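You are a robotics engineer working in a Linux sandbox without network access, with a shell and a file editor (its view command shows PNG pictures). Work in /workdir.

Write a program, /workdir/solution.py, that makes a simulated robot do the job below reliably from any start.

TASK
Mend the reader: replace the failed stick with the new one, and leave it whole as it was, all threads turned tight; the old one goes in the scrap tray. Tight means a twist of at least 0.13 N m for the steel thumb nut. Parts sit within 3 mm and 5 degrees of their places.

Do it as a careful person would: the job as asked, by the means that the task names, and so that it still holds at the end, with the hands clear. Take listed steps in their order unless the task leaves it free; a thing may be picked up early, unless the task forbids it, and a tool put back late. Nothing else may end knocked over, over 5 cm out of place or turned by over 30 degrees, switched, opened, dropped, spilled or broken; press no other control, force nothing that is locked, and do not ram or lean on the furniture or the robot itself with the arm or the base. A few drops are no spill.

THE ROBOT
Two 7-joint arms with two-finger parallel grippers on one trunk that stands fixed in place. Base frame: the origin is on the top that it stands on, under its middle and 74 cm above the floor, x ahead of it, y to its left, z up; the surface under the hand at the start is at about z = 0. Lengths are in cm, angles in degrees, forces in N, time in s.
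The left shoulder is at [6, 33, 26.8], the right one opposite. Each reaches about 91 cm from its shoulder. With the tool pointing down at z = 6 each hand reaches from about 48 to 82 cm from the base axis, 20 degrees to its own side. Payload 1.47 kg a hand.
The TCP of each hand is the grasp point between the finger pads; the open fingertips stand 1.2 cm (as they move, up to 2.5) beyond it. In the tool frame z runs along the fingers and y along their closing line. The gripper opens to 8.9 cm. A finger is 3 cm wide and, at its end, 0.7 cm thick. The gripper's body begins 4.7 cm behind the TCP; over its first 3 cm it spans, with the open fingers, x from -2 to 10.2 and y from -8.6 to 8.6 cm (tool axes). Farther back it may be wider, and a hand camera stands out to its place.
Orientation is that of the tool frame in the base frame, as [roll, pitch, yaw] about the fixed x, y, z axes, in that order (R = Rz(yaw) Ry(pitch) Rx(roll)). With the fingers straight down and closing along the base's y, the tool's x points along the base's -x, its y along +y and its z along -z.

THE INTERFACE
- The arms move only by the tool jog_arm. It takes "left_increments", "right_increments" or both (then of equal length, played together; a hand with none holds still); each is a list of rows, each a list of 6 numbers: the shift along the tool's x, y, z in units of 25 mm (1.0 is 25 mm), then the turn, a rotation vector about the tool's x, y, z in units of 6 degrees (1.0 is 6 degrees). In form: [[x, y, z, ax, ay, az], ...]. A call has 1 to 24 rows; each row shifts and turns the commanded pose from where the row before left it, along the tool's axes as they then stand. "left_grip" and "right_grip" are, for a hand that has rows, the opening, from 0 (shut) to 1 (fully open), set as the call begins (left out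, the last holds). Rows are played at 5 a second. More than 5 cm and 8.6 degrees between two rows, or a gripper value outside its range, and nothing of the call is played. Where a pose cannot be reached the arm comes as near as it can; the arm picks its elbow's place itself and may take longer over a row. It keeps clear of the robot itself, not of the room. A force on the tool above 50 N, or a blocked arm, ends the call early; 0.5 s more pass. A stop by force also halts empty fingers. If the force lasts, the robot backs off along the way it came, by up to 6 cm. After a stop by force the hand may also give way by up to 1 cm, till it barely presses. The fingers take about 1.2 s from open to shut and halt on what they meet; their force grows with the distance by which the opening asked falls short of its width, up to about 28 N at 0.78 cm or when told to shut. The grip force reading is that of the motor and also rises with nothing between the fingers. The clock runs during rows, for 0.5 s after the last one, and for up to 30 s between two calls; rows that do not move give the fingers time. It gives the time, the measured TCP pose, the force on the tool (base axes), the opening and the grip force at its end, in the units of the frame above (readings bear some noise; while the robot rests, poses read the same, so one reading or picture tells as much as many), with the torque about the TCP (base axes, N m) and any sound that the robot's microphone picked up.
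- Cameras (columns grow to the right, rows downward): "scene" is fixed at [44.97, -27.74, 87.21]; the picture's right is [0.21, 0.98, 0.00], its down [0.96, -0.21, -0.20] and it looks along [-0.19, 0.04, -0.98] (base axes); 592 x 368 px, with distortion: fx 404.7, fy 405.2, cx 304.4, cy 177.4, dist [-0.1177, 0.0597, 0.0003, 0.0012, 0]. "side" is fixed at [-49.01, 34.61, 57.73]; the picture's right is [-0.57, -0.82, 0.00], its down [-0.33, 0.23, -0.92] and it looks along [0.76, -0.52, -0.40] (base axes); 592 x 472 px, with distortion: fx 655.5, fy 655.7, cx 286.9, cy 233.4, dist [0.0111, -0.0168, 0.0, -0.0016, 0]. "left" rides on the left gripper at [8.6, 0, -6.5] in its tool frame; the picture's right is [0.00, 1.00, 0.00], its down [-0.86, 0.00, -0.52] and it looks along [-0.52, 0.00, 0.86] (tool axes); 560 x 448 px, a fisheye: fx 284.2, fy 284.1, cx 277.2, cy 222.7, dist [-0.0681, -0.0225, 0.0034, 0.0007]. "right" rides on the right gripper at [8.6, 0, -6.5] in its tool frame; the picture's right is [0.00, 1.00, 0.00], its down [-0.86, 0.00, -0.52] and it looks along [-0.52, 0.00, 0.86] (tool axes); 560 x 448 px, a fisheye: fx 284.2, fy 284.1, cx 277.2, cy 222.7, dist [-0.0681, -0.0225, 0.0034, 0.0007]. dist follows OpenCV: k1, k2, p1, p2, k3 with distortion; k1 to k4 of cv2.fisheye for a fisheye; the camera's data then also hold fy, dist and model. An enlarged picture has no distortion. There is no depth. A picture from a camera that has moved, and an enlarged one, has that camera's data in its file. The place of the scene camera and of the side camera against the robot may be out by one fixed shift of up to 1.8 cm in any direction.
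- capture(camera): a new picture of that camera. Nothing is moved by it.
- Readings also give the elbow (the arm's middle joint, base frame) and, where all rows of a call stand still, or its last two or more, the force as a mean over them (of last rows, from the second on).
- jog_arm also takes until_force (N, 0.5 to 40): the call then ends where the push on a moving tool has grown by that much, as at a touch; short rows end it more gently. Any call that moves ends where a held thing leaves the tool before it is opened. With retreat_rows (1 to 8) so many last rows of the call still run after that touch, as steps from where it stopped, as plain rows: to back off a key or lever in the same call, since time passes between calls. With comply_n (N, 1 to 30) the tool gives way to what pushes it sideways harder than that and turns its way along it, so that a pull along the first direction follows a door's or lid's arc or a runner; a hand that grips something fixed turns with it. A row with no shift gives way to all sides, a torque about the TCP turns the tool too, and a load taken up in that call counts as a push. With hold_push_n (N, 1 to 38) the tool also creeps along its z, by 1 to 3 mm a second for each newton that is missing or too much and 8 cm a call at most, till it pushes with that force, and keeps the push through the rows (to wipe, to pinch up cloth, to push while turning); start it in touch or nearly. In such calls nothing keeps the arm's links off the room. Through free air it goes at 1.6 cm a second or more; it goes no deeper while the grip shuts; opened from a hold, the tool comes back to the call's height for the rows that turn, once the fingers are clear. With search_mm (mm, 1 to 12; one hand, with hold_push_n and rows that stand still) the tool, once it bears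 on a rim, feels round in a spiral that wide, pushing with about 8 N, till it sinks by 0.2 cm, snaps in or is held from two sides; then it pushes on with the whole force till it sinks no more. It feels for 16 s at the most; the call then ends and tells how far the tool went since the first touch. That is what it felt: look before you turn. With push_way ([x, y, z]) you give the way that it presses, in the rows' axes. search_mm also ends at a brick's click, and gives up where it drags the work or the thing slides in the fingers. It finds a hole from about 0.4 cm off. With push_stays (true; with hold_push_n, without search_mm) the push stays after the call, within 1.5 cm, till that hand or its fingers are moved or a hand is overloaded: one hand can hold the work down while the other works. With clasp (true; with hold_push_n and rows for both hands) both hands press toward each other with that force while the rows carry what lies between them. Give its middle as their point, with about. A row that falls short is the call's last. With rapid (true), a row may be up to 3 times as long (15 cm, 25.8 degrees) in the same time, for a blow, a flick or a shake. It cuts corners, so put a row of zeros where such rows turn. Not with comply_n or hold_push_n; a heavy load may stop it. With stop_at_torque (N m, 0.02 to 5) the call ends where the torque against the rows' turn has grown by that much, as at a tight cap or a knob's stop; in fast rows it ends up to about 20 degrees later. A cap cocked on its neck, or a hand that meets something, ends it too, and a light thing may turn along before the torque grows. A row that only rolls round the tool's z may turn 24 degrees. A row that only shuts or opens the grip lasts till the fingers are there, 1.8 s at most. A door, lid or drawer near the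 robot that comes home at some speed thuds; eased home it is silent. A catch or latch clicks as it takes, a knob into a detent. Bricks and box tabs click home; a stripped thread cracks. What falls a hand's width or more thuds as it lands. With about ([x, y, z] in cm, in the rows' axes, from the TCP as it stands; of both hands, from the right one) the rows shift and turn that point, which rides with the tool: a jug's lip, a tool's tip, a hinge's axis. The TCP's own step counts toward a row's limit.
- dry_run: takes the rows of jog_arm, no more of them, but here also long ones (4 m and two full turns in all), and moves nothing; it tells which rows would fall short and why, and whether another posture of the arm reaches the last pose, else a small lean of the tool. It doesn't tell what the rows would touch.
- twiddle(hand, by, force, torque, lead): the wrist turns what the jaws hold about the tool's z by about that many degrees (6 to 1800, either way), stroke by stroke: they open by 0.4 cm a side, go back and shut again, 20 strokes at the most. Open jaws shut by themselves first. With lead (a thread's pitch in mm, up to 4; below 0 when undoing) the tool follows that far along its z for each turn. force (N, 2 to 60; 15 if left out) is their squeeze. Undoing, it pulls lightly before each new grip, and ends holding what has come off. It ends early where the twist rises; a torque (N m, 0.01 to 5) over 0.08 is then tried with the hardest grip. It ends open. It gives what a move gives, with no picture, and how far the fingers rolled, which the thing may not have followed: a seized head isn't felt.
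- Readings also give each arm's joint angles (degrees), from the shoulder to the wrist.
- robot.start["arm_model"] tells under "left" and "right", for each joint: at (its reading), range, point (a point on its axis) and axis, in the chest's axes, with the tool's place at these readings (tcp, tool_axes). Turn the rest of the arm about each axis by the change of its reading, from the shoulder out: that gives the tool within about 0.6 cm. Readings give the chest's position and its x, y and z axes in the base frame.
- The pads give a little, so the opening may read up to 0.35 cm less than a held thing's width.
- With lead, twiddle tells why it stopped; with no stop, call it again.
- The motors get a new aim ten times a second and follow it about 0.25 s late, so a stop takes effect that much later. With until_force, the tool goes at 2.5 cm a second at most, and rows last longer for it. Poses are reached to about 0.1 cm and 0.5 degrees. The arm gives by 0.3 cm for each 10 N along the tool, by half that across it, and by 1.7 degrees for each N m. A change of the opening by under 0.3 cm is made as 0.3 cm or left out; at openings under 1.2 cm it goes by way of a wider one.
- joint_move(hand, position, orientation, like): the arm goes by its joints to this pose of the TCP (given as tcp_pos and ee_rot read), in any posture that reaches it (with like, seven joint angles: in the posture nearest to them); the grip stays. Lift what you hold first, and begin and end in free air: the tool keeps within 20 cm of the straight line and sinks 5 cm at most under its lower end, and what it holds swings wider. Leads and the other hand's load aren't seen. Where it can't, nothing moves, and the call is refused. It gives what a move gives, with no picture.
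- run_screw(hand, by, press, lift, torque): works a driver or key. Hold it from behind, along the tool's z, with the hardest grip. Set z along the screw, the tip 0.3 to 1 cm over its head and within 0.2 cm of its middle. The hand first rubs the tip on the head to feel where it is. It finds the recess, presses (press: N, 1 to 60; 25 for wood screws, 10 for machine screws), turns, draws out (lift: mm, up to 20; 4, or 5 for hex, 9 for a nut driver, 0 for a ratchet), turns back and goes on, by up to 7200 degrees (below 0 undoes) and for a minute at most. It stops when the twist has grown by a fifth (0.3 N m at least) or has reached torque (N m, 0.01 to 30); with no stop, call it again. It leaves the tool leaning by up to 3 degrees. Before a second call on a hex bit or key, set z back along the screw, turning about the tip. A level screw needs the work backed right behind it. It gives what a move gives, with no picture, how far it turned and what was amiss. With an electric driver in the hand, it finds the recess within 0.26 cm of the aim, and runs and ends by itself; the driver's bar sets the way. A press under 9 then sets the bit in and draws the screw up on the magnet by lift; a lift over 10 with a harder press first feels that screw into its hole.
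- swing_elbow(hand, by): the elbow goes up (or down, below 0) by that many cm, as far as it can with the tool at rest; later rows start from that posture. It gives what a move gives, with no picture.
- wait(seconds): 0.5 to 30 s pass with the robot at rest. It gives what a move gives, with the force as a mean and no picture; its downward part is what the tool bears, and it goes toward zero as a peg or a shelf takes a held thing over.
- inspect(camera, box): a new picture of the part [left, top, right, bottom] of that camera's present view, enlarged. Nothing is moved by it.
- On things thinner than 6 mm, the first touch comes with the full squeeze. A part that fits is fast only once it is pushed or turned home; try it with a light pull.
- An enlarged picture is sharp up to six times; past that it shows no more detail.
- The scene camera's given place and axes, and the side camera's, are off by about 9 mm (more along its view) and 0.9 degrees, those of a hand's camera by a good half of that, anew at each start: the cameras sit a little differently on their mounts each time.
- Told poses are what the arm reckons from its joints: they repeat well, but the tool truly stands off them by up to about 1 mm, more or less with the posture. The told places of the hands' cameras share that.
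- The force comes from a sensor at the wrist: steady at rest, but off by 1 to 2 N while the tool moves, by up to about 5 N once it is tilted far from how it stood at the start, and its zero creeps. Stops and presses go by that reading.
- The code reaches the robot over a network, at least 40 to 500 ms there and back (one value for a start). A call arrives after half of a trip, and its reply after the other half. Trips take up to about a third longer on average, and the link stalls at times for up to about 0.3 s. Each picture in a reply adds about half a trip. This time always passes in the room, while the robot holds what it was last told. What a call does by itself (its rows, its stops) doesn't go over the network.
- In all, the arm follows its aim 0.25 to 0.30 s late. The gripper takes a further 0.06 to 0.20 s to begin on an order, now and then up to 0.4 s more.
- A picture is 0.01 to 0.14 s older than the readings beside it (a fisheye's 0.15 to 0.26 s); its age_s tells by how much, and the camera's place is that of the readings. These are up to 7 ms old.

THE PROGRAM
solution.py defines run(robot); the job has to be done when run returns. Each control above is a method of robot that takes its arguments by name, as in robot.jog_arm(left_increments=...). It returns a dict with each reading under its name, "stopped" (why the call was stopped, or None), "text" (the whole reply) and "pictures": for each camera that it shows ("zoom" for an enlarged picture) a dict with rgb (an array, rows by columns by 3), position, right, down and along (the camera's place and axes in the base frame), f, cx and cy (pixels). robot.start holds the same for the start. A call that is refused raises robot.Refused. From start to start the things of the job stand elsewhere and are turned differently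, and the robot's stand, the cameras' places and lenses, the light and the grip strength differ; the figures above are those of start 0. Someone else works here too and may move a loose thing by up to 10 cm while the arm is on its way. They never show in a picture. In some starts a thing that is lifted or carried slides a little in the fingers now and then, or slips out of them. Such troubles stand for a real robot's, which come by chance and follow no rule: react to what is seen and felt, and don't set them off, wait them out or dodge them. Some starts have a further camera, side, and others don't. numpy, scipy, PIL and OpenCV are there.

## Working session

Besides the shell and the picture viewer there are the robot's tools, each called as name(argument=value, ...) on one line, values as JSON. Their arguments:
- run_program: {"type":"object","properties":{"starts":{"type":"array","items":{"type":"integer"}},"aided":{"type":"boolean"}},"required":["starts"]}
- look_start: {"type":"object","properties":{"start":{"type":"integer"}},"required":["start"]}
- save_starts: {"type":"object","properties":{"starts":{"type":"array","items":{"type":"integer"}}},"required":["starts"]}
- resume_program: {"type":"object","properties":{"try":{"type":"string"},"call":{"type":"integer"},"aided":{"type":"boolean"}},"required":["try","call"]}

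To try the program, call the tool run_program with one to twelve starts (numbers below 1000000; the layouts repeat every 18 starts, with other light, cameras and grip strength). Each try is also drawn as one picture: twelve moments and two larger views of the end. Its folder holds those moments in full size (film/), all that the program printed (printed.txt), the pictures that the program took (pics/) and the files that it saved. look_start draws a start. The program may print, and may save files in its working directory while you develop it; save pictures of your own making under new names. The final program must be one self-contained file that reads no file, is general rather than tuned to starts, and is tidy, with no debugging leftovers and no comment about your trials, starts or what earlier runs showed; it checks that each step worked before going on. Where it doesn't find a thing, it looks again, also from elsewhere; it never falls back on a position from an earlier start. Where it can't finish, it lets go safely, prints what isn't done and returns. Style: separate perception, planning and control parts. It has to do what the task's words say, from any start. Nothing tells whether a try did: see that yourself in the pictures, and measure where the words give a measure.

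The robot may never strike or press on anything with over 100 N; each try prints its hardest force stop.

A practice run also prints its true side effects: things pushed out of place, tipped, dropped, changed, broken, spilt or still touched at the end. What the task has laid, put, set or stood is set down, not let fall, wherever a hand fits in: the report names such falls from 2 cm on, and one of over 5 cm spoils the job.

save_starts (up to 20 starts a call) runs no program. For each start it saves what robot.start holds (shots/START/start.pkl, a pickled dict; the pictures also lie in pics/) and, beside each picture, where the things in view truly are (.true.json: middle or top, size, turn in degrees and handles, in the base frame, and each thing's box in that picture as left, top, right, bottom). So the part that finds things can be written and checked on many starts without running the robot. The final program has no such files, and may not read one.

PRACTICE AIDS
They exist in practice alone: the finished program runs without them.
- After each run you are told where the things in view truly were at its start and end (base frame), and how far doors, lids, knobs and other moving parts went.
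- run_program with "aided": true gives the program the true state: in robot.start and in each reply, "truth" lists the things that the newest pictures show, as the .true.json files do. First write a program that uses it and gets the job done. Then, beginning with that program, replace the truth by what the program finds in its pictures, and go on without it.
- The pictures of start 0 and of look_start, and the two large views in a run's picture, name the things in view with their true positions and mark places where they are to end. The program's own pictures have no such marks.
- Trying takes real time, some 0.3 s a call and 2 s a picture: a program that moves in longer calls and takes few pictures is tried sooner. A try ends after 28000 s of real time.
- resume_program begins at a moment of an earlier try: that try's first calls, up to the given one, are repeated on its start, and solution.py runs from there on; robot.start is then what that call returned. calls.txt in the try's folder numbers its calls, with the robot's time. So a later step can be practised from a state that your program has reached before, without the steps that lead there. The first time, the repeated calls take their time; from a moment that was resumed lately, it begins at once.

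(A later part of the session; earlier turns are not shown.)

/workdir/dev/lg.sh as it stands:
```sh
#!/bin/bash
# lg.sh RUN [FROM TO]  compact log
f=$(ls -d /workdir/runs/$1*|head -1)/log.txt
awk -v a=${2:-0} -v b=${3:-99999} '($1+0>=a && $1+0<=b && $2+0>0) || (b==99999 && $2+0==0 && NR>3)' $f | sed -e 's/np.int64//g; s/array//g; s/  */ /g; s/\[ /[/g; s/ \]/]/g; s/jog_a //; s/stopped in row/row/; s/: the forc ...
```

```bash
cd /workdir && cat dev/tail.py && cat dev/build.py && ls dev
```

```text
# ---------------------------------------------------------------- DEV TAIL (not in the final build)
import os, pickle, json, time, traceback
np.set_printoptions(precision=2, suppress=True, linewidth=200)
_LOG = None; _R = None; _print = print
TRUE = {"reader": "reader base", "hood": "fan hood", "heat sink": "heat sink", "plug": "retaining plug", "old stick": "failed stick",
        "new stick": "new stick", "tray": "scrap tray", "first nut": "steel thumb nut", "second nut": "steel thumb nut"}
MIDDLE = {"reader": (0, 0, 1.95), "hood": (0, 0, 1.2), "heat sink": (0, 0, .85), "plug": (0, 0, .22), "old stick": (-.28, 0, .4),
          "new stick": (-.28, 0, .4), "tray": (0, 0, 1.1), "first nut": (0, 0, .55), "second nut": (0, 0, .55)}
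def log(*a):
    _LOG.write(f'{_R.n:4d} {_R.t:6.1f} ' + ' '.join(str(x) for x in a) + '\n'); _LOG.flush()
def print(*a):
    _print(f'[{_R.n} {_R.t:.0f}s]', *a); log('PRINT', *a)
def vs_truth(name, pose):
    T = [t for t in (_R.truth or []) if t['name'] == TRUE[name] and 'centre' in t]
    if not T: return ''
    c = carry(pose, MIDDLE[name]); t = min(T, key=lambda t: np.linalg.norm(c - t['centre']))
    dy = wrap(2 * (yaw_of(pose) - t['yaw'] + 90 * ('stick' in name))) / 2
    return f"ERR {c - t['centre']} yaw {dy:.1f} tilt {t['tilt']}"
class Proxy:
    def __init__(s, robot):
        s.robot, s.Refused, s.n, s.t, s.truth, s.last = robot, robot.Refused, 0, robot.start['time_s'], robot.start.get('truth'), dict(robot.start)
        s.start = robot.start
    def __getattr__(s, name):
        def call(**k):
            s.n += 1
            try: r = getattr(s.robot, name)(**k)
            except s.Refused as e:
                log('REFUSED', name, e); raise
            s.t = r.get('time_s', s.t); s.truth = r.get('truth') or s.truth
            s.last.update({a: b for a, b in r.items() if a not in ('pictures', 'truth')})
            hands = [h for h in HANDS if h + '_increments' in k or k.get('hand') == h]
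            for h in hands:
                rows = np.array(k.get(h + '_increments', [[0] * 6])) * Arm.ROW_UNITS
                opts = {a: (round(b * 8.9, 2) if a.endswith('grip') else b) for a, b in k.items() if not a.endswith('increments') and a not in ('hand', 'position', 'orientation', 'like', 'push_way')}
                log(' ', name[:5], h[0], len(rows), rows.sum(0), *[f'{a.split("_")[-1]}={b}' for a, b in opts.items()], '->', r[h + '_tcp_pos'], r[h + '_ee_rot'], 'F', r[h + '_force'], 'T', r[h + '_wrist_torque'], 'w', r[h + '_grip_width'],
                    ('q ' + str(np.round(r[h + '_joint angles']).astype(int)) if np.abs(rows[:, :3]).sum() > 5 or name == 'joint_move' else ''), ('HEARD ' + str(r['heard'])) if r.get('heard') else '', ('STOP ' + r['stopped'][:110]) if r.get('stopped') else '')
            if not hands and name == 'wait': log('  wait', *[(r[h + '_force'], r[h + '_wrist_torque']) for h in HANDS], r.get('heard') or '')
            elif not hands and r.get('heard'): log('  HEARD', r['heard'])
            return r
        return call
def overlay(view, shape, pose, tag, others=()):
    o = Outline(view, shape, pose, 3, others); im = np.ascontiguousarray(view.rgb[:, :, ::-1])
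    if len(o.points):
        e, s = o.nearest_edges(np.zeros(len(o.points)), 1.5); tol = max(1., .03 * view.scale(place_of(pose)))
        for p, ee, ss in zip(o.pixels, e, s):
            cv2.circle(im, tuple(int(v) for v in p * 16), 18, (0, 255, 0) if abs(ee) < tol and ss > .35 else (0, 0, 255), -1, cv2.LINE_AA, 4)
    cv2.putText(im, f'{_R.n} {tag}', (3, 16), 0, .55, (0, 255, 255), 2)
    cv2.imwrite(f'o_{_R.n:04d}.jpg', im)
_views = {}
def _keep(view, **k):
    pickle.dump(dict(lens=view.lens, png=cv2.imencode('.png', view.rgb)[1], pose=view.pose, tool=view.tool, truth=_R.truth, places=dict(_JOB.world.places),
                     screens=[(s.normals, s.offsets) for s in view.screens if isinstance(s, Solid)], **k), open(f'v_{_R.n:04d}.pkl', 'wb'))
_view = Scout.view
def _v(self, arm, points=None):
    v = _views['last'] = _view(self, arm, points); return v
Scout.view = _v
_rate = Scout.rate
def _r(self, arm, name, guess, focus=None):
    rating, pose = _rate(self, arm, name, guess, focus)
    log('RATE', name, arm and arm.name, f'{rating:.2f}', place_of(pose), f'yaw {yaw_of(pose):.1f}', 'moved', between(guess, pose), vs_truth(name, pose))
    overlay(_views['last'], self.world.shape(name), pose, f'{name} {rating:.2f}', self.world.solids(without=[name, *self.world.riders(name)]))
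    _keep(_views['last'], kind='rate', name=name, guess=guess, result=pose)
    return Sighting(rating, pose)
Scout.rate = _r
_refit = Scout.refit
def _f(self, arm, name, spans):
    before = self.world.pose(name); ok = _refit(self, arm, name, spans); pose = self.world.pose(name); fit = _views['fit']
    log('REFIT', name, 'on', self.world.parent(name), ok, f'rating {fit.found:.2f}', 'moved', between(before, fit.pose), vs_truth(name, fit.pose))
    overlay(_views['last'], SHAPES[name], fit.pose, f'refit {name} {fit.found:.2f}', self.world.solids(without=[name]))
    _keep(_views['last'], kind='refit', name=name, guess=before, result=fit.pose, spans=spans)
    return ok
Scout.refit = _f
_rate_fallen = Scout.rate_fallen
def _rf(self, arm, name, guess, views=()):
    t = time.process_time(); (rating, pose), vs = _rate_fallen(self, arm, name, guess, views)
    log('FALLEN', name, arm.name, len(vs), f'{rating:.2f}', place_of(pose), f'yaw {yaw_of(pose):.1f} lean {lean_of(pose):.1f}', 'moved', between(guess, pose), vs_truth(name, pose), f'cpu {time.process_time() - t:.1f}')
    overlay(_views['last'], FALLEN_SHAPES[name], pose, f'fallen {name} {rating:.2f}', self.world.solids(without=[name]))
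    _keep(_views['last'], kind='fallen', name=name, guess=guess, result=pose)
    return Sighting(rating, pose), vs
Scout.rate_fallen = _rf
_search_fallen = search_fallen
def search_fallen(view, name, middle, reach, height_at):
    _keep(view, kind='search', name=name, middle=middle, reach=reach); r = _search_fallen(view, name, middle, reach, height_at)
    log('SEARCH_FALLEN', name, middle, [place_of(p) for p in r], [t for t in _R.truth or [] if t['name'] == TRUE[name]]); return r
_jog = Arm.jog; _carries = collections.Counter(); _armed = {}
def _j(self, steps, opening=None, **options):
    if self.load and self.load in _armed and len(steps) > 5:
        share = _armed.pop(self.load); k = max(2, int(share * len(steps))); _jog(self, steps[:k]); log('INJECT DROP', self.load, place_of(self.world.pose(self.load)))
        w = GRASPS[self.load].width
        for width in (w + 1.6, w + 1.6, w - 1):
            self.call('jog_arm', **{self.name + '_increments': [[0] * 6], self.name + '_grip': width / 8.9})
        self.track(self.aim, 'the held thing left the tool'); return 'left'
    return _jog(self, steps, opening, **options)
Arm.jog = _j
_carry_to = Handler.carry_to
def _c(self, arm, places, swing=0.0):
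    _carries[arm.load] += 1
    for item in str(_CFG.get('drop', '')).split(','):
        f = item.split(':')
        if len(f) == 4 and os.getcwd().endswith('start' + f[0]) and f[1] == arm.load and int(f[2]) == _carries[arm.load]: _armed[arm.load] = float(f[3])
    return _carry_to(self, arm, places, swing)
Handler.carry_to = _c
_best_fit = best_fit
def best_fit(*a, **k):
    r = _best_fit(*a, **k); _views['fit'] = Fit(r[1], 0, r[0]); return r
_fit_mount = fit_mount
def fit_mount(views, shape, poses, mount):
    r = _fit_mount(views, shape, poses, mount)
    log('MOUNT', len(views), between(mount, r[0]), f'miss {r[2]:.2f}', place_of(r[1]), yaw_of(r[1]).round(2), vs_truth('reader', r[1])); return r
def _trace(cls, name, show=lambda a, r: ''):
    f = getattr(cls, name)
    def g(self, *a, **k):
        t = time.process_time()
        try: r = f(self, *a, **k)
        except Failure as e:
            log('FAIL in', name, e); raise
        log(name.upper(), show(a, r), f'cpu {time.process_time() - t:.1f}'); return r
    setattr(cls, name, g)
_trace(Planner, 'route', lambda a, r: (a[0], place_of(a[1]), f'top {max(p[2, 3] for p in r[0]):.1f} cost {r[1]:.1f}'))
_trace(Planner, 'approach', lambda a, r: (r[1].round(), f'{r[2]:.1f}'))
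_trace(Planner, 'choose_visit', lambda a, r: r); _trace(Planner, 'choose_pair', lambda a, r: r)
for _n in ('come_down', 'close_on', 'set_down', 'thread_on', 'slide_on', 'confirm', 'move_part'): _trace(Handler, _n, lambda a, r: r)
for _n in ('run_down', 'join_in', 'press_plug', 'plug_holds'): _trace(Job, _n, lambda a, r: r)
_trace(Mover, 'travel', lambda a, r: r or 'BLOCKED')
for _n in ('find', 'discover', 'find_fallen'): _trace(Scout, _n, lambda a, r: a[-1])
_trace(Scout, 'locate', lambda a, r: r or 'MOVED')
for _n in ('urge', 'bear'): _trace(Arm, _n, lambda a, r: (r, [(h, x.push) for h, x in _JOB.arms.items() if not x.at_rest]))
def _floor_png(job):
    f = job.floor; im = np.zeros((*f.grid.shape, 3), np.uint8); im[f.known] = 90; im[f.clutter] = (0, 0, 200)
    im[..., 1] = np.maximum(im[..., 1], np.clip(f.terrain(job.world) * 25, 0, 255)); cv2.imwrite('floor.png', im.transpose(1, 0, 2))
def _state(job):
    return dict(places=dict(job.world.places), floor={k: getattr(job.floor, k) for k in ('known', 'clutter', 'heights')}, n=_R.n, t=_R.t, last=dict(_R.last), aims={h: a.aim for h, a in job.arms.items()},
                arms={h: (a.mount, a.at_rest) for h, a in job.arms.items()}, extra={k: v for k, v in job.__dict__.items() if k not in ('world', 'floor', 'arms', 'planner', 'parking', 'overhead', 'robot', 'fallen')})
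_Job = Job
class Job(_Job):
    def __init__(self, robot):
        global _JOB
        _JOB = self; super().__init__(robot); self.first_step = 0
        if _STATE:
            self.world.places.update(_STATE['places']); self.floor.__dict__.update(_STATE['floor']); self.__dict__.update(_STATE['extra'])
            for h, a in self.arms.items():
                a.mount, a.at_rest = _STATE['arms'][h]; a.camera.doubt = self.overhead.doubt = 0; a.read(_STATE['last']); a.aim = _STATE.get('aims', {}).get(h, a.pose)
            self.first_step = _CFG['step']
    def steps(self):
        def wrapped(i, label, step):
            def go():
                pickle.dump(_state(self), open(f'state_{i:02d}.pkl', 'wb')); log('=====', i, label); _print(f'== {i} [{_R.n} {_R.t:.0f}s] {label}')
                if i >= _CFG.get('stop', 99): raise SystemExit
                if i == _CFG.get('probe_step', self.first_step) and _CFG.get('probe') and os.getcwd().endswith(str(_CFG.get('probe_start', ''))):
                    exec(open(_CFG['probe']).read(), globals(), {'job': self, 'robot': _R})
                step(); _floor_png(self)
            return go
        return [(label, wrapped(i, label, step)) for i, (label, step) in enumerate(super().steps())][self.first_step:]
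    def let_go(self):
        log(traceback.format_exc())
        if not _CFG.get('no_let_go'): super().let_go()
_run = run
def run(robot):
    global _LOG, _R, _STATE, _CFG
    _CFG = CONFIG; _LOG = open('log.txt', 'w'); _R = Proxy(robot); _STATE = None
    if robot.start['time_s'] > 0:
        d = '/workdir/runs/' + _CFG['run']; _R.start = pickle.load(open(d + '/start.pkl', 'rb')); _STATE = pickle.load(open(f"{d}/state_{_CFG['step']:02d}.pkl", 'rb')); _R.n = _STATE['n']; _R.last = dict(_STATE['last'])
        assert abs(_STATE['t'] - robot.start['time_s']) < 1, (_STATE['t'], robot.start['time_s'])
    pickle.dump(dict(_R.start), open('start.pkl', 'wb')); t = time.time()
    try: _run(_R)
    except SystemExit: pass
    except Exception: log(traceback.format_exc()); _print(traceback.format_exc()[-1500:])
    _print(f'END calls {_R.n} sim {_R.t:.0f} real {time.time() - t:.0f} cpu {time.process_time():.0f}')
"""python3 dev/build.py final | [run=025_start1 step=5 stop=9 probe=/path no_let_go=1]"""
import sys,glob,pickle
parts=[open(f).read().strip('\n') for f in sorted(glob.glob('/workdir/src/*.py'))]
text='\n\n\n'.join(parts)+'\n'
if sys.argv[1:]!=['final']:
    cfg={k:(int(v) if v.isdigit() else v) for k,v in (a.split('=') for a in sys.argv[1:])}
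    if 'run' in cfg:
        cfg['run']=glob.glob('/workdir/runs/%03d*'%cfg['run'] if isinstance(cfg['run'],int) else '/workdir/runs/'+cfg['run'])[0].split('/')[-1]
        st=pickle.load(open(f"/workdir/runs/{cfg['run']}/state_{cfg['step']:02d}.pkl",'rb'))
        print('resume',cfg['run'],'call',st['n'],'t',st['t'],[l.strip() for l in open(f"/workdir/runs/{cfg['run']}/calls.txt") if l.split()[0]==str(st['n'])])
    text+=f'\nCONFIG = {cfg!r}\n'+open('/workdir/dev/tail.py').read()
compile(text,'solution.py','exec'); open('/workdir/solution.py','w').write(text)
__pycache__
build.py
ed.py
ev.sh
lg.sh
lib.py
m.png
m1.py
m2.pkl
m2.py
measure.py
mont.py
mount_r1.pkl
offline.py
p_dry.py
p_twist.py
prof.py
raw.py
scenes0.png
scenes1.png
shapes0.py
t_body.py
t_clear.py
t_col.py
t_fallen.py
t_fgrasp.py
t_floor.py
t_gaps.py
t_pair.py
t_plan.py
t_plug.py
t_plug2.py
t_plug3.py
t_refit.py
t_regress.py
t_search.py
t_sep.py
t_table.py
t_views.py
tail.py
truth.py
undefined.py
views.py
```

```bash
cd /workdir && cat dev/ed.py dev/views.py dev/t_fallen.py dev/t_fgrasp.py dev/t_clear.py dev/ev.sh; cat /tmp/t3.py | head -60
```

```text
def sub(path, old, new):
    path='/workdir/src/'+path if '/' not in path else path
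    t=open(path).read()
    assert t.count(old)==1, (path, t.count(old), old[:70])
    open(path,'w').write(t.replace(old,new))
def between(path, start, end, new):
    path='/workdir/src/'+path if '/' not in path else path
    t=open(path).read()
    assert t.count(start)==1, (path, t.count(start), start[:70])
    a=t.index(start); b=len(t) if end is None else t.index(end,a+1)
    open(path,'w').write(t[:a]+new+t[b:])
exec(open('/workdir/dev/offline.py').read())
def load(path):
    d=pickle.load(open(path,'rb')); pic=dict(d['lens']); pic['rgb']=cv2.imdecode(d['png'],1)
    v=View(pic,d['pose'],[Solid(*s) for s in d['screens']],d['tool']); W=World(); W.places.update(d['places'])
    return d,v,W
exec(open('/workdir/dev/views.py').read())
import json
run='runs/031_start21'
zs=[load(f'{run}/v_{n:04d}.pkl') for n in (502,507,512,543,549)]
d,v,W=zs[0]
print([t for t in d['truth'] if t['name']=='failed stick'])
name='old stick'
floor=Floor(); tops=floor.grid.grown(floor.terrain(W,without=[name]),SHAPES[name].radius+1)
oth=[s.grown(.15) for s in W.solids(without=[name])]
rnd=np.random.default_rng(0); ims=[]
for pic,(d,v,_) in zip((554,559,564),zs):
    j=json.load(open(f'{run}/pics/{pic}_left.json')); j['rgb']=cv2.imread(f'{run}/pics/{pic}_left.png')[:,:,::-1]
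    whole=View(j,v.pose,v.screens,v.tool)
    t=time.time(); gs=search_fallen(whole,name,place_of(W.pose(name)),11,functools.partial(floor.grid.read,tops)); print('search',time.time()-t, v.tool[:3,3])
    for g in gs:
        t=time.time(); r,p=fit_fallen([v],FALLEN_SHAPES[name],g,oth,rnd)
        print(pic,place_of(g),round(yaw_of(g)),'->',round(r,2),carry(p,(-.28,0,.4)),round(yaw_of(p),1),round(lean_of(p),1),f'{time.time()-t:.1f}s')
        if r>.3: ims.append(draw(v,FALLEN_SHAPES[name],p,0.9,f'{r:.2f}'))
if ims: sheet(ims[:6],3)
exec(open('/workdir/dev/views.py').read())
for f in sorted(glob.glob('/workdir/src/[45]*.py')): exec(compile(open(f).read(),f,'exec'))
run='runs/031_start21'
class R:
    start=pickle.load(open(run+'/start.pkl','rb'))
job=Job(R); st=pickle.load(open(run+'/state_10.pkl','rb'))
job.world.places.update(st['places']); job.floor.__dict__.update(st['floor'])
W=job.world; print({k:(v[0],place_of(v[1])) for k,v in W.places.items()})
def plan(name,pose):
    old=W.places[name]
    W.put(name,pose); job.fallen={name:[]}
    t=time.time(); places=job.refuges(name); t1=time.time()
    options=job.ways_to_hold(name,places); t2=time.time()
    hand,index=job.planner.choose_visit([W.pose(name)@s@g for s,g,_ in options],goals=lambda k:job.goals(places,options[k][1]),extra=np.array([c for *_,c in options]))
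    s,g,c=options[index]; tool=W.pose(name)@s@g
    tools,costs=job.goals(places,g); k=np.argmin(costs+job.planner.ease_of(tools))
    print(name,len(options),hand,f'cost {c:.1f}','tool z',tool[:3,2],'x',tool[:3,0],'at',place_of(tool),'in part',between(np.eye(4),g),'| place',places[k].parent,place_of(W.at(places[k])),'lean',round(lean_of(W.at(places[k]))),'tool z',tools[k][:3,2],f'cost {costs[k]:.1f}',f'{t1-t:.1f} {t2-t1:.1f} {time.time()-t2:.1f}s')
    W.places[name]=old
plan('old stick',flat(24.38,.95,2.0,-115.4))
for yaw in (0,90,200):
    plan('plug',flat(16,4,0,yaw)@LYING['plug'][0])
    plan('first nut',flat(16,4,0,yaw)@LYING['first nut'][0])
plan('plug',flat(16,4,0,0)@rests_of('plug')[2])
plan('first nut',flat(16,4,0,0))
plan('hood',flat(14,2,0,80)); plan('heat sink',flat(14,2,0,80))
exec(open('/workdir/dev/offline.py').read())
import re
rec=pickle.load(open('runs/036_start0/dry.pkl','rb')); st=pickle.load(open('runs/036_start0/start.pkl','rb'))
ch={h:Chain(st['arm_model'][h],st['chest position']) for h in HANDS}
data=[]; why=collections.Counter()
for r in rec:
    m=re.search(r'\(row (\d+): (.*?); short by ([\d.]+) cm and ([\d.]+)',r['text'])
    if not m: why[r['text'][:30]]+=1; continue
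    why[m[2],r['what'],int(m[1])==1]+=1
    k=int(m[1])-1
    if 'meet' in m[2] and k>0:
        P=r['poses'][k].copy(); way=unit(place_of(r['poses'][0])-place_of(r['poses'][1])); P[:3,3]+=way*min(float(m[3]),0.65)
        data.append((P,r['opening'],r['what'],m[2],r['joints'],r['other'],float(m[3])))
if __name__=='__main__':
    print(why)
    B=ch['right'].body(rec[0]['other']); print(B[:8])
    names=['col']*3+['up%d'%i for i in range(5)]+['fore%d'%i for i in range(8)]+['wr%d'%i for i in range(4)]+['hand%d'%i for i in range(9)]
    out=collections.defaultdict(list)
    for P,op,what,reason,q,o,short in data:
        q2,miss=ch['left'].solve(np.array([q]),P[None],20); A=ch['left'].body(q2[0]); O=B if what=='col' else MAST
        d=np.linalg.norm(A[:,None,:3]-O[None,:,:3],axis=2)-A[:,None,3]-O[None,:,3]; i,j=np.unravel_index(d.argmin(),d.shape)
        out[what,op,names[i],j].append(round(d[i,j],1))
    for k,v in sorted(out.items()): print(k,len(v),np.percentile(v,[0,10,50,90,100]))
#!/bin/bash
# ev.sh RUN [FROM TO] events only
/workdir/dev/lg.sh "$@" | grep -v -E '^ ?[0-9]+ [0-9.]+ ([lr] [0-9]+ \[|wait|ROUTE|APPROACH|CHOOSE_VISIT|COME_DOWN True|CLOSE_ON True|LOCATE True|CONFIRM True|MOVE_PART True|JOIN_IN True|TRAVEL True)' 
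__name__='x'
exec(open('/workdir/dev/t_clear.py').read())
from scipy.optimize import least_squares
D=[d for d in data if d[2]=='col' and d[6]<0.8]; print(len(D))
B=ch['right'].body(rec[0]['other'])[:8]
arms=[]
for P,op,what,reason,q,o,short in D:
    q2,miss=ch['left'].solve(np.array([q]),P[None],20); arms.append(ch['left'].body(q2[0])[16:20])
arms=np.array(arms); Ps=np.array([d[0] for d in D]); op=np.array([d[1] for d in D])
def model(hand,col):
    S=np.concatenate([np.concatenate([np.einsum('nij,pj->npi',Ps[:,:3,:3],hand[:,:3])+Ps[:,None,:3,3],np.broadcast_to(hand[None,:,3:],(len(Ps),len(hand),1))],2),arms],1)
    O=np.vstack([col,B[3:]]); return gaps(S,O[None])
def show(t,g): print(t,'3.2:',np.percentile(g[op==3.2],[2,10,50,90,98]),' 6.2:',np.percentile(g[op>4],[2,10,50,90,98]))
show('now',model(HAND,B[:3]))
H=np.array([(0,0,-11,5.3),(0,0,-5.5,3.8),(0,4.2,-6,2.7),(0,-4.2,-6,2.7),(0,1.6,0,2.0),(0,-1.6,0,2.0),(9.3,0,-8.6,2.8),(-4.5,0,-10.6,2.8)])
show('new',model(H,B[:3]))
def un(x):
    h=np.array([(0,0,x[0],x[1]),(0,x[2],x[3],x[4]),(0,-x[2],x[3],x[4]),(0,0,x[5],x[6]),(9.3,0,-8.6,x[7]),(-4.5,0,-10.6,x[8])])
    return h,np.array([(6,-33,x[9],x[10]),(6,-33,x[11],x[12]),(6,-33,18.8,5.6)])
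x0=np.array([-11,5.3,4.2,-6,2.7,-0.5,3,2.8,2.8,2.8,6.3,10.8,5.3])
r=least_squares(lambda x:np.r_[(model(*un(x))-1)[op==3.2],0.3*(x-x0)],x0,loss='soft_l1',f_scale=.3); print(r.x); show('fit',model(*un(r.x)))
H=np.array([(0,0,-11,5.0),(0,3.6,-6,3.4),(0,-3.6,-6,3.4),(0,0,-1,3.7),(9.3,0,-8.6,2.6),(-4.5,0,-10.6,2.3)])
show('round',model(H,B[:3]))
```

```bash
cd /workdir && grep -hE "FALLEN|Trouble|FAIL|=====" runs/034_start46/log.txt | cut -c1-230 | tail -50; echo; grep -hE "FALLEN|Trouble|FAIL" runs/034_start45/log.txt | cut -c1-230 | head -30
```

```text
 703 1215.2 FALLEN first nut right 1 0.00 [41.94 -9.81  0.  ] yaw -25.5 lean 2.3 moved [ -0.12   0.01   0.    -1.26   1.93 -25.48] ERR [-0.04  0.09 -0.05] yaw -37.5 tilt 0 cpu 0.3
 704 1215.2 FALLEN first nut right 1 0.58 [35.81 -9.29 -0.9 ] yaw -10.7 lean 3.6 moved [ -0.15   0.23  -0.9    0.01  -3.57 -10.64] ERR [-0.12  0.51 -1.45] yaw -12.7 tilt 90 cpu 0.3
 705 1215.2 FALLEN first nut right 1 0.37 [24.55 -5.95  1.13] yaw 0.9 lean 8.3 moved [-1.    0.28 -0.07  6.39  5.23  0.59] ERR [-11.3    3.79   0.57] yaw -1.1 tilt 90 cpu 0.4
 706 1215.2 FALLEN first nut right 1 0.93 [35.85 -9.16  1.08] yaw -1.9 lean 90.7 moved [ 0.02  0.11 -0.01  2.22 -0.48 -9.06] ERR [-0.03  0.09 -0.02] yaw -3.9 tilt 90 cpu 0.4
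 707 1215.2 FALLEN first nut right 1 0.66 [ 41.48 -10.1    2.04] yaw -27.9 lean 103.1 moved [  0.98   0.66   0.76   8.41 -12.42 -11.51] ERR [-0.32 -0.7   1.32] yaw -39.9 tilt 0 cpu 0.4
 708 1215.2 FALLEN first nut right 1 0.13 [ 34.97 -20.63   5.94] yaw -90.3 lean 89.9 moved [ 3.68 -0.63  0.19 14.75 -3.01 23.72] ERR [ -0.38 -10.83   4.84] yaw 87.7 tilt 90 cpu 0.5
 709 1215.2 FALLEN first nut right 1 0.70 [24.92 -4.55  3.22] yaw 38.4 lean 116.4 moved [ -0.04  -0.04   0.32  -8.38 -27.97 -14.69] ERR [-10.49   5.27   1.88] yaw 36.4 tilt 90 cpu 0.3
 711 1223.7 FALLEN first nut right 2 0.76 [35.85 -9.21  1.19] yaw -3.3 lean 90.7 moved [ 0.11  0.02  0.04  0.01 -0.05  1.65] ERR [-0.03  0.04  0.09] yaw -5.3 tilt 90 cpu 0.6
 711 1223.7 FIND_FALLEN first nut cpu 4.7
 714 1232.5 FALLEN first nut right 3 0.76 [35.84 -9.21  1.17] yaw 8.1 lean 90.8 moved [ 0.02 -0.   -0.    0.08  0.13  7.99] ERR [-0.04  0.04  0.06] yaw 6.1 tilt 90 cpu 0.9
 730 1264.3 SEARCH_FALLEN first nut [44.12  1.97] [array([41.62, -9.03,  1.2 ]), array([43.62,  2.27,  0.  ]), array([51.42,  1.07,  5.  ]), array([50.52,  3.67,  0.  ]), array([53.28,  5.1 ,  1.06]), array([52.48, -6.8 ,  4.26]),
 731 1264.3 FALLEN first nut right 1 0.00 [42.04 -9.84 -0.04] yaw 13.1 lean 2.0 moved [ 0.42 -0.8  -1.24  1.55 -1.33 13.09] ERR [ 0.03  0.05 -0.09] yaw 1.1 tilt 0 cpu 0.2
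 732 1264.3 FALLEN first nut right 1 0.55 [44.03  2.5  -1.13] yaw 2.3 lean 14.3 moved [ 0.41  0.24 -1.13 14.28 -1.23  2.45] ERR [ 0.42  0.07 -1.7 ] yaw -60.7 tilt 90 cpu 0.3
 733 1264.3 FALLEN first nut right 1 0.60 [49.9   1.22  6.34] yaw 1.5 lean 17.9 moved [ -1.52   0.15   1.34 -10.38  14.61   2.81] ERR [ 6.44 -0.98  5.76] yaw -61.5 tilt 90 cpu 0.4
 734 1264.3 FALLEN first nut right 1 0.33 [50.47  3.63  1.59] yaw -18.9 lean 34.3 moved [ -0.05  -0.04   1.59   5.2  -34.   -15.18] ERR [6.56 1.32 0.95] yaw -81.9 tilt 90 cpu 0.4
 735 1264.3 FALLEN first nut right 1 0.81 [54.74  5.41 -0.31] yaw -170.5 lean 92.1 moved [-1.37 -1.49  0.07 -7.68  1.25 50.09] ERR [11.21  2.57 -1.43] yaw -53.5 tilt 90 cpu 0.3
 736 1264.3 FALLEN first nut right 1 0.58 [52.79 -7.12  3.85] yaw 115.2 lean 50.7 moved [-0.41 -0.22  0.38 -0.61 39.46  7.34] ERR [10.87  2.37  3.6 ] yaw -76.8 tilt 0 cpu 0.3
 737 1264.3 FALLEN first nut right 1 0.81 [55.06  4.31  0.28] yaw 2.6 lean 89.0 moved [-2.98  2.84  0.59  6.02  0.12 16.34] ERR [11.4   2.55 -0.81] yaw -60.4 tilt 90 cpu 0.3
 738 1264.3 FALLEN first nut right 1 0.72 [50.29  3.6   2.2 ] yaw -5.9 lean 87.9 moved [-0.06  0.04  0.06 -6.98  2.59  8.3 ] ERR [6.61 1.84 1.12] yaw -68.9 tilt 90 cpu 0.3
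 743 1287.5 FALLEN first nut right 2 0.34 [54.9   4.29  0.48] yaw 2.8 lean 88.5 moved [ 0.14 -0.21  0.01  1.02  0.19  3.82] ERR [11.23  2.54 -0.61] yaw -60.2 tilt 90 cpu 0.7
 746 1298.7 FALLEN first nut right 2 0.26 [54.95  4.32  0.21] yaw 2.6 lean 88.0 moved [-0.1  -0.08  0.02  2.07  0.36  4.66] ERR [11.28  2.56 -0.87] yaw -60.4 tilt 90 cpu 0.6
 748 1303.4 SEARCH_FALLEN first nut [50.12  1.97] [array([42.12, -8.83,  1.2 ]), array([43.92,  2.07,  0.  ]), array([57.52, -3.83,  2.2 ]), array([57.22,  0.77,  0.  ]), array([56.5 , -6.36,  4.26]), array([58.95,  1.51,  1.06]),
 749 1303.4 FALLEN first nut right 1 0.00 [42.03 -9.83  0.  ] yaw -23.6 lean 1.3 moved [ -0.09  -0.99  -1.2    1.21  -0.54 -23.56] ERR [ 0.02  0.06 -0.05] yaw -35.6 tilt 0 cpu 0.2
 750 1303.4 FALLEN first nut right 1 0.53 [44.06  1.63 -1.46] yaw -22.3 lean 3.7 moved [  0.13  -0.43  -1.46  -0.26  -3.73 -22.29] ERR [ 0.42 -0.66 -2.01] yaw -85.3 tilt 90 cpu 0.3
 751 1303.4 FALLEN first nut right 1 0.85 [57.85 -3.86 -0.15] yaw -25.6 lean 49.0 moved [  0.33  -0.03  -2.35 -15.5   46.65 -14.08] ERR [14.66 -6.09 -0.89] yaw -88.6 tilt 90 cpu 0.4
 752 1303.4 FALLEN first nut right 1 0.56 [55.75  1.44  2.69] yaw 2.7 lean 29.5 moved [ -1.47   0.68   2.69  -3.32 -29.32   1.62] ERR [11.88 -0.83  2.07] yaw -60.3 tilt 90 cpu 0.3
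 753 1303.4 FALLEN first nut right 1 0.67 [56.43 -6.27  4.61] yaw -131.3 lean 95.7 moved [ 0.35  0.11  0.01  2.17 -5.71 -1.81] ERR [13.97  3.34  3.96] yaw 36.7 tilt 0 cpu 0.3
 754 1303.4 FALLEN first nut right 1 0.83 [60.  1. -0.] yaw 161.6 lean 120.2 moved [ -1.06  -0.77  -0.88  -3.72 -30.13  18.42] ERR [15.95 -1.44 -1.38] yaw -81.4 tilt 90 cpu 0.3
 755 1303.4 FALLEN first nut right 1 0.74 [61.32 -7.1   1.82] yaw -149.0 lean 118.6 moved [ -0.44  -1.18  -0.38 -11.5  -29.23  -3.54] ERR [18.85  2.67  0.96] yaw 19.0 tilt 0 cpu 0.3
 756 1303.4 FALLEN first nut right 1 0.70 [54.09  3.62  3.56] yaw 100.4 lean 64.5 moved [-0.7  -0.06  0.18  0.5  25.69 -9.28] ERR [10.76  0.9   2.69] yaw 37.4 tilt 90 cpu 0.4
 756 1303.4 FAIL in choose_visit no hand reaches there
 756 1303.4 FAIL in find_fallen no hand reaches there
 756 1303.4 FAIL in confirm no hand reaches there
 756 1303.4 FAIL in move_part no hand reaches there
 756 1303.4 PRINT Trouble: no hand reaches there; trying another way.
 756 1303.4 FAIL in choose_visit no hand reaches there
 756 1303.4 FAIL in move_part no hand reaches there
 756 1303.4 PRINT Trouble: no hand reaches there; trying another way.
 756 1303.4 FAIL in choose_visit no hand reaches there
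 756 1303.4 FAIL in move_part no hand reaches there
 756 1303.4 PRINT Trouble: no hand reaches there; trying another way.
 756 1303.4 FAIL in choose_visit no hand reaches there
 756 1303.4 FAIL in move_part no hand reaches there
 756 1303.4 PRINT Trouble: no hand reaches there; trying another way.
 756 1303.4 FAIL in choose_visit no hand reaches there
 756 1303.4 FAIL in move_part no hand reaches there
 756 1303.4 PRINT Trouble: no hand reaches there; trying another way.
 756 1303.4 FAIL in choose_visit no hand reaches there
 756 1303.4 FAIL in move_part no hand reaches there
 756 1303.4 PRINT Trouble: no hand reaches there; trying another way.

 387  773.6 FAIL in travel the plug slipped out of the fingers
 387  773.6 FAIL in move_part the plug slipped out of the fingers
 387  773.6 PRINT Trouble: the plug slipped out of the fingers; looking for it.
 390  777.7 SEARCH_FALLEN plug [19.4  -9.29] [array([19.5 , -9.59,  1.2 ]), array([ 26.9 , -19.19,   0.  ]), array([17.2 , -6.59,  0.  ]), array([19.56, -9.66,  0.75]), array([19.53, -9.52,  2.95]), array([ 27.57, -19.5 ,   0.75])
 391  777.7 FALLEN plug left 1 0.92 [19.36 -9.36  2.09] yaw -6.8 lean 0.2 moved [-0.13  0.23  0.89  0.17  0.09 -6.77] ERR [-0.04  0.04  0.41] yaw 45.2 tilt 0 cpu 0.4
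 392  777.7 FALLEN plug left 1 0.00 [ 28.27 -20.5   -1.73] yaw 7.6 lean 3.9 moved [ 1.37 -1.31 -1.73 -1.66 -3.55  7.54] ERR [  8.85 -11.09  -3.41] yaw 59.6 tilt 0 cpu 0.3
 393  777.7 FALLEN plug left 1 0.00 [18.01 -7.32 -4.48] yaw 4.4 lean 4.5 moved [ 0.81 -0.73 -4.48 -4.03 -2.07  4.33] ERR [-1.4   2.09 -6.16] yaw 56.4 tilt 0 cpu 0.3
 394  777.7 FALLEN plug left 1 0.56 [19.35 -9.33  1.85] yaw -26.7 lean 121.7 moved [  1.1   -0.08  -0.38   0.76 -31.81 -10.3 ] ERR [ 0.08 -0.07 -0.17] yaw 25.3 tilt 0 cpu 0.4
 395  777.7 FALLEN plug left 1 0.58 [19.77 -9.84  2.34] yaw -150.8 lean 92.9 moved [ -0.61  -0.06  -0.39  -4.12  -3.5  -14.28] ERR [ 0.23 -0.27  0.43] yaw 81.2 tilt 0 cpu 0.3
 396  777.7 FALLEN plug left 1 0.00 [ 27.08 -20.23   0.64] yaw 121.9 lean 91.3 moved [ -0.11   0.4   -0.79   9.39  -0.5  -10.2 ] ERR [  7.85 -10.7   -1.27] yaw -6.1 tilt 0 cpu 0.3
 397  777.7 FALLEN plug left 1 0.11 [ 10.47 -20.91   1.3 ] yaw 134.3 lean 128.0 moved [ -0.65  -0.62  -0.51   5.93 -38.66 -33.78] ERR [ -8.9  -11.34  -0.73] yaw 6.3 tilt 0 cpu 0.3
 398  777.7 FALLEN plug left 1 0.81 [19.37 -9.36  3.24] yaw -4.5 lean 179.8 moved [ 0.17  0.07  0.18  0.21 -0.11  4.46] ERR [-0.03  0.05  1.12] yaw 47.5 tilt 0 cpu 0.3
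 399  777.7 FALLEN plug left 1 0.00 [ 27.66 -19.8    0.35] yaw -7.3 lean 174.8 moved [ 0.77  0.71  0.87 -2.02  4.84  7.33] ERR [  8.28 -10.41  -1.77] yaw 44.7 tilt 0 cpu 0.3
 400  777.7 FALLEN plug left 1 0.00 [18.14 -7.36 -4.15] yaw 3.0 lean 171.6 moved [ 1.04  0.87  5.38 -5.24  6.62 -2.65] ERR [-1.23  2.02 -6.27] yaw 55.0 tilt 0 cpu 0.3
 402  791.7 FALLEN plug left 2 0.91 [19.41 -9.41  1.91] yaw -23.3 lean 0.4 moved [  0.05  -0.05  -0.19  -0.16   0.24 -16.56] ERR [ 0.01 -0.01  0.23] yaw 28.7 tilt 0 cpu 0.6
 402  791.7 FIND_FALLEN plug cpu 5.9
 405  801.1 FALLEN plug left 3 0.91 [19.41 -9.41  1.9 ] yaw -80.1 lean 0.3 moved [ 0.    0.   -0.01 -0.01 -0.11 -6.63] ERR [ 0.01 -0.01  0.22] yaw -28.1 tilt 0 cpu 0.8
 483  949.8 FAIL in move_part the old stick slipped out of the fingers
 483  949.8 PRINT Trouble: the old stick slipped out of the fingers; looking for it.
 486  955.7 SEARCH_FALLEN old stick [ 22.06 -12.81] [array([ 22.06, -12.81,   1.2 ]), array([ 11.06, -22.61,   1.2 ]), array([ 11.06, -21.41,   5.  ]), array([ 21.26, -11.21,   0.  ])] [{'name': 'failed stick', 'centre': [21.8, -1
 487  955.7 FALLEN old stick left 1 0.99 [ 22.07 -12.84   1.33] yaw -52.4 lean 1.2 moved [ 0.03 -0.02  0.13 -0.36 -1.15 -4.43] ERR [ 0.09 -0.01 -0.07] yaw -0.4 tilt 90 cpu 0.5
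 488  955.7 FALLEN old stick left 1 0.00 [ 10.5  -23.22   0.05] yaw -97.7 lean 0.9 moved [ 0.67 -0.5  -1.15  0.05 -0.88 -1.72] ERR [-11.27 -10.34  -1.35] yaw -45.7 tilt 90 cpu 0.3
 489  955.7 FALLEN old stick left 1 0.32 [ 11.01 -22.78   2.04] yaw -97.0 lean 19.7 moved [ 1.34  0.29 -2.96 18.79 -5.88  8.03] ERR [-10.87  -9.84   0.58] yaw -45.0 tilt 90 cpu 0.4
 490  955.7 FALLEN old stick left 1 0.29 [ 22.41 -12.58   0.38] yaw -51.7 lean 11.9 moved [ 1.79 -0.06  0.38 11.82  1.42 -3.84] ERR [ 0.38  0.18 -1.02] yaw 0.3 tilt 90 cpu 0.5
 492  965.0 FALLEN old stick left 2 0.89 [ 21.93 -12.94   1.74] yaw -52.9 lean 4.8 moved [ 0.   -0.17  0.41 -3.62 -1.58 -0.54] ERR [-0.02 -0.08  0.33] yaw -0.9 tilt 90 cpu 0.8
 492  965.0 FIND_FALLEN old stick cpu 3.7
 502  996.2 FALLEN old stick right 3 0.51 [ 21.98 -12.88   1.59] yaw -52.5 lean 2.9 moved [-0.03  0.08 -0.15  1.44  1.19  0.51] ERR [ 0.02 -0.03  0.18] yaw -0.5 tilt 90 cpu 1.1
 502  996.2 FAIL in locate the old stick is not where it fell
 502  996.2 FAIL in move_part the old stick is not where it fell
 502  996.2 PRINT Trouble: the old stick is not where it fell; looking for it.
```

```bash
cd /workdir && grep -hE "REFIT .* on (left|right)" runs/03[34]_start*/log.txt | sed -E 's/^ *[0-9]+ +[0-9.]+ REFIT (.*) on (left|right) (True|False) rating ([0-9.]+).*/\1|\3|\4/' | awk -F'|' '{n[$1" "$2]++; if(!($1" "$2 in m)||$3<m[$1" "$2])m[$1" "$2]=$3} END{for(k in n)print k,n[k],m[k]}' | sort; grep -E "REFIT .* on (left|right) False" runs/03[34]_start*/log.txt | cut -c1-200; dev/ev.sh 034_start51 | tail -32 | cut -c1-210
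```

```text
first nut False 4 0.38
first nut True 27 0.83
heat sink False 6 0.18
heat sink True 31 0.85
hood True 29 0.81
new stick True 14 0.95
old stick True 18 0.88
plug True 40 0.68
second nut True 25 0.87
runs/034_start46/log.txt: 660 1141.9 REFIT first nut on right False rating 0.38 moved [-0.01  0.   -0.01  0.    0.07 -0.  ] ERR [ 0.04 -0.01 -0.  ] yaw 66.2 tilt 90
runs/034_start46/log.txt: 661 1141.9 REFIT first nut on right False rating 0.46 moved [ 0.09 -0.   -0.18  0.    4.93 -0.  ] ERR [0.19 0.08 0.15] yaw -89.0 tilt 90
runs/034_start46/log.txt: 692 1202.0 REFIT first nut on right False rating 0.42 moved [ 0.    0.   -0.05 -0.    1.03 -0.  ] ERR [-0.01 -0.01  0.03] yaw 80.8 tilt 90
runs/034_start46/log.txt: 693 1202.0 REFIT first nut on right False rating 0.42 moved [-0.03 -0.   -0.05  0.    2.56 -0.  ] ERR [-0.01 -0.    0.01] yaw 86.0 tilt 90
runs/034_start51/log.txt: 637 1343.1 REFIT heat sink on left False rating 0.25 moved [ 0.35  0.   -0.3   0.    2.61 -0.02] ERR [0.98 0.6  1.28] yaw 8.2 tilt 31
runs/034_start51/log.txt: 638 1343.1 REFIT heat sink on left False rating 0.29 moved [ 0.25 -0.   -0.6   0.    0.14  0.  ] ERR [0.9  0.5  0.98] yaw 8.3 tilt 31
runs/034_start51/log.txt: 663 1395.3 REFIT heat sink on left False rating 0.29 moved [ 0.23 -0.01  0.1  -0.01  2.   -0.05] ERR [0.51 1.07 1.94] yaw -9.1 tilt 30
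runs/034_start51/log.txt: 664 1395.3 REFIT heat sink on left False rating 0.23 moved [ 0.28 -0.    0.25 -0.    3.49 -0.02] ERR [0.56 1.12 2.1 ] yaw -9.1 tilt 30
runs/034_start51/log.txt: 704 1481.7 REFIT heat sink on left False rating 0.18 moved [-0.32  0.    0.06 -0.   -5.14  0.03] ERR [0.97 0.99 1.31] yaw 4.3 tilt 7
runs/034_start51/log.txt: 705 1481.7 REFIT heat sink on left False rating 0.32 moved [-1.04  0.01  1.09  0.    0.35  0.06] ERR [0.6  0.48 2.34] yaw 4.3 tilt 7
 File "solution.py", line 2379, in fit_cover
 self.transfer(name, [place], functools.partial(self.slide_on, depth=STUD_TOP - place.offset[2, 3]))
 ~~~~~~~~~~~~~^^^^^^^^^^^^^^^^^^^^^^^^^^^^^^^^^^^^^^^^^^^^^^^^^^^^^^^^^^^^^^^^^^^^^^^^^^^^^^^^^^^^^^
 File "solution.py", line 2193, in transfer
 detour = not self.move_part(name, self.refuges(name), self.put_aside)
 ~~~~~~~~~~~~~~^^^^^^^^^^^^^^^^^^^^^^^^^^^^^^^^^^^^^^^^^^
 File "solution.py", line 2695, in g
 try: r = f(self, *a, **k)
 ~^^^^^^^^^^^^^^^
 File "solution.py", line 2173, in move_part
 arm = self.arms.get(self.world.parent(name)) or self.take(name, places, swing)
 ~~~~~~~~~^^^^^^^^^^^^^^^^^^^^^
 File "solution.py", line 2075, in take
 if self.come_down(arm, world.pose(name) @ grasp) and self.close_on(arm, GRASPS[name]):
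 ~~~~~~~~~~~~~~^^^^^^^^^^^^^^^^^^^^^^^^^^^^^^^
 File "solution.py", line 2695, in g
 try: r = f(self, *a, **k)
 ~^^^^^^^^^^^^^^^
 File "solution.py", line 2047, in come_down
 arm.settle(above)
 ~~~~~~~~~~^^^^^^^
 File "solution.py", line 1673, in settle
 self.move(pose, pace=1.5)
 ~~~~~~~~~^^^^^^^^^^^^^^^^
 File "solution.py", line 1667, in move
 raise Failure(f"the {self.name} arm did not get there ({stopped or 'out of reach'})")
<run_path>.Failure: the left arm did not get there (out of reach)

 745 1588.2 REFUSED joint_move it found no way there; nothing moved
 746 1590.6 joint l 1 [0 0 0 0 0 0] -> [15.88, -13.9, 33.96] [-179.9, 0.1, 61.0] F [0.1, -0.3, -0.6] T [0.03, 0.03, 0.01] w 7.16 q [75 0 3 98 0 81 139] 
 747 1597.6 joint l 1 [0 0 0 0 0 0] -> [-35.62, 56.98, 33.97] [-179.9, 0.2, 149.9] F [-0.1, -0.4, -0.3] T [0.05, -0.02, 0.01] w 7.16 q [-135 0 -15 98 0 82 0] 
 748 1600.0 PRINT Not done: put the heat sink on; put the hood on; put the first nut on; tighten the first nut; put the second nut on; tighten the second nut; check the work.
```

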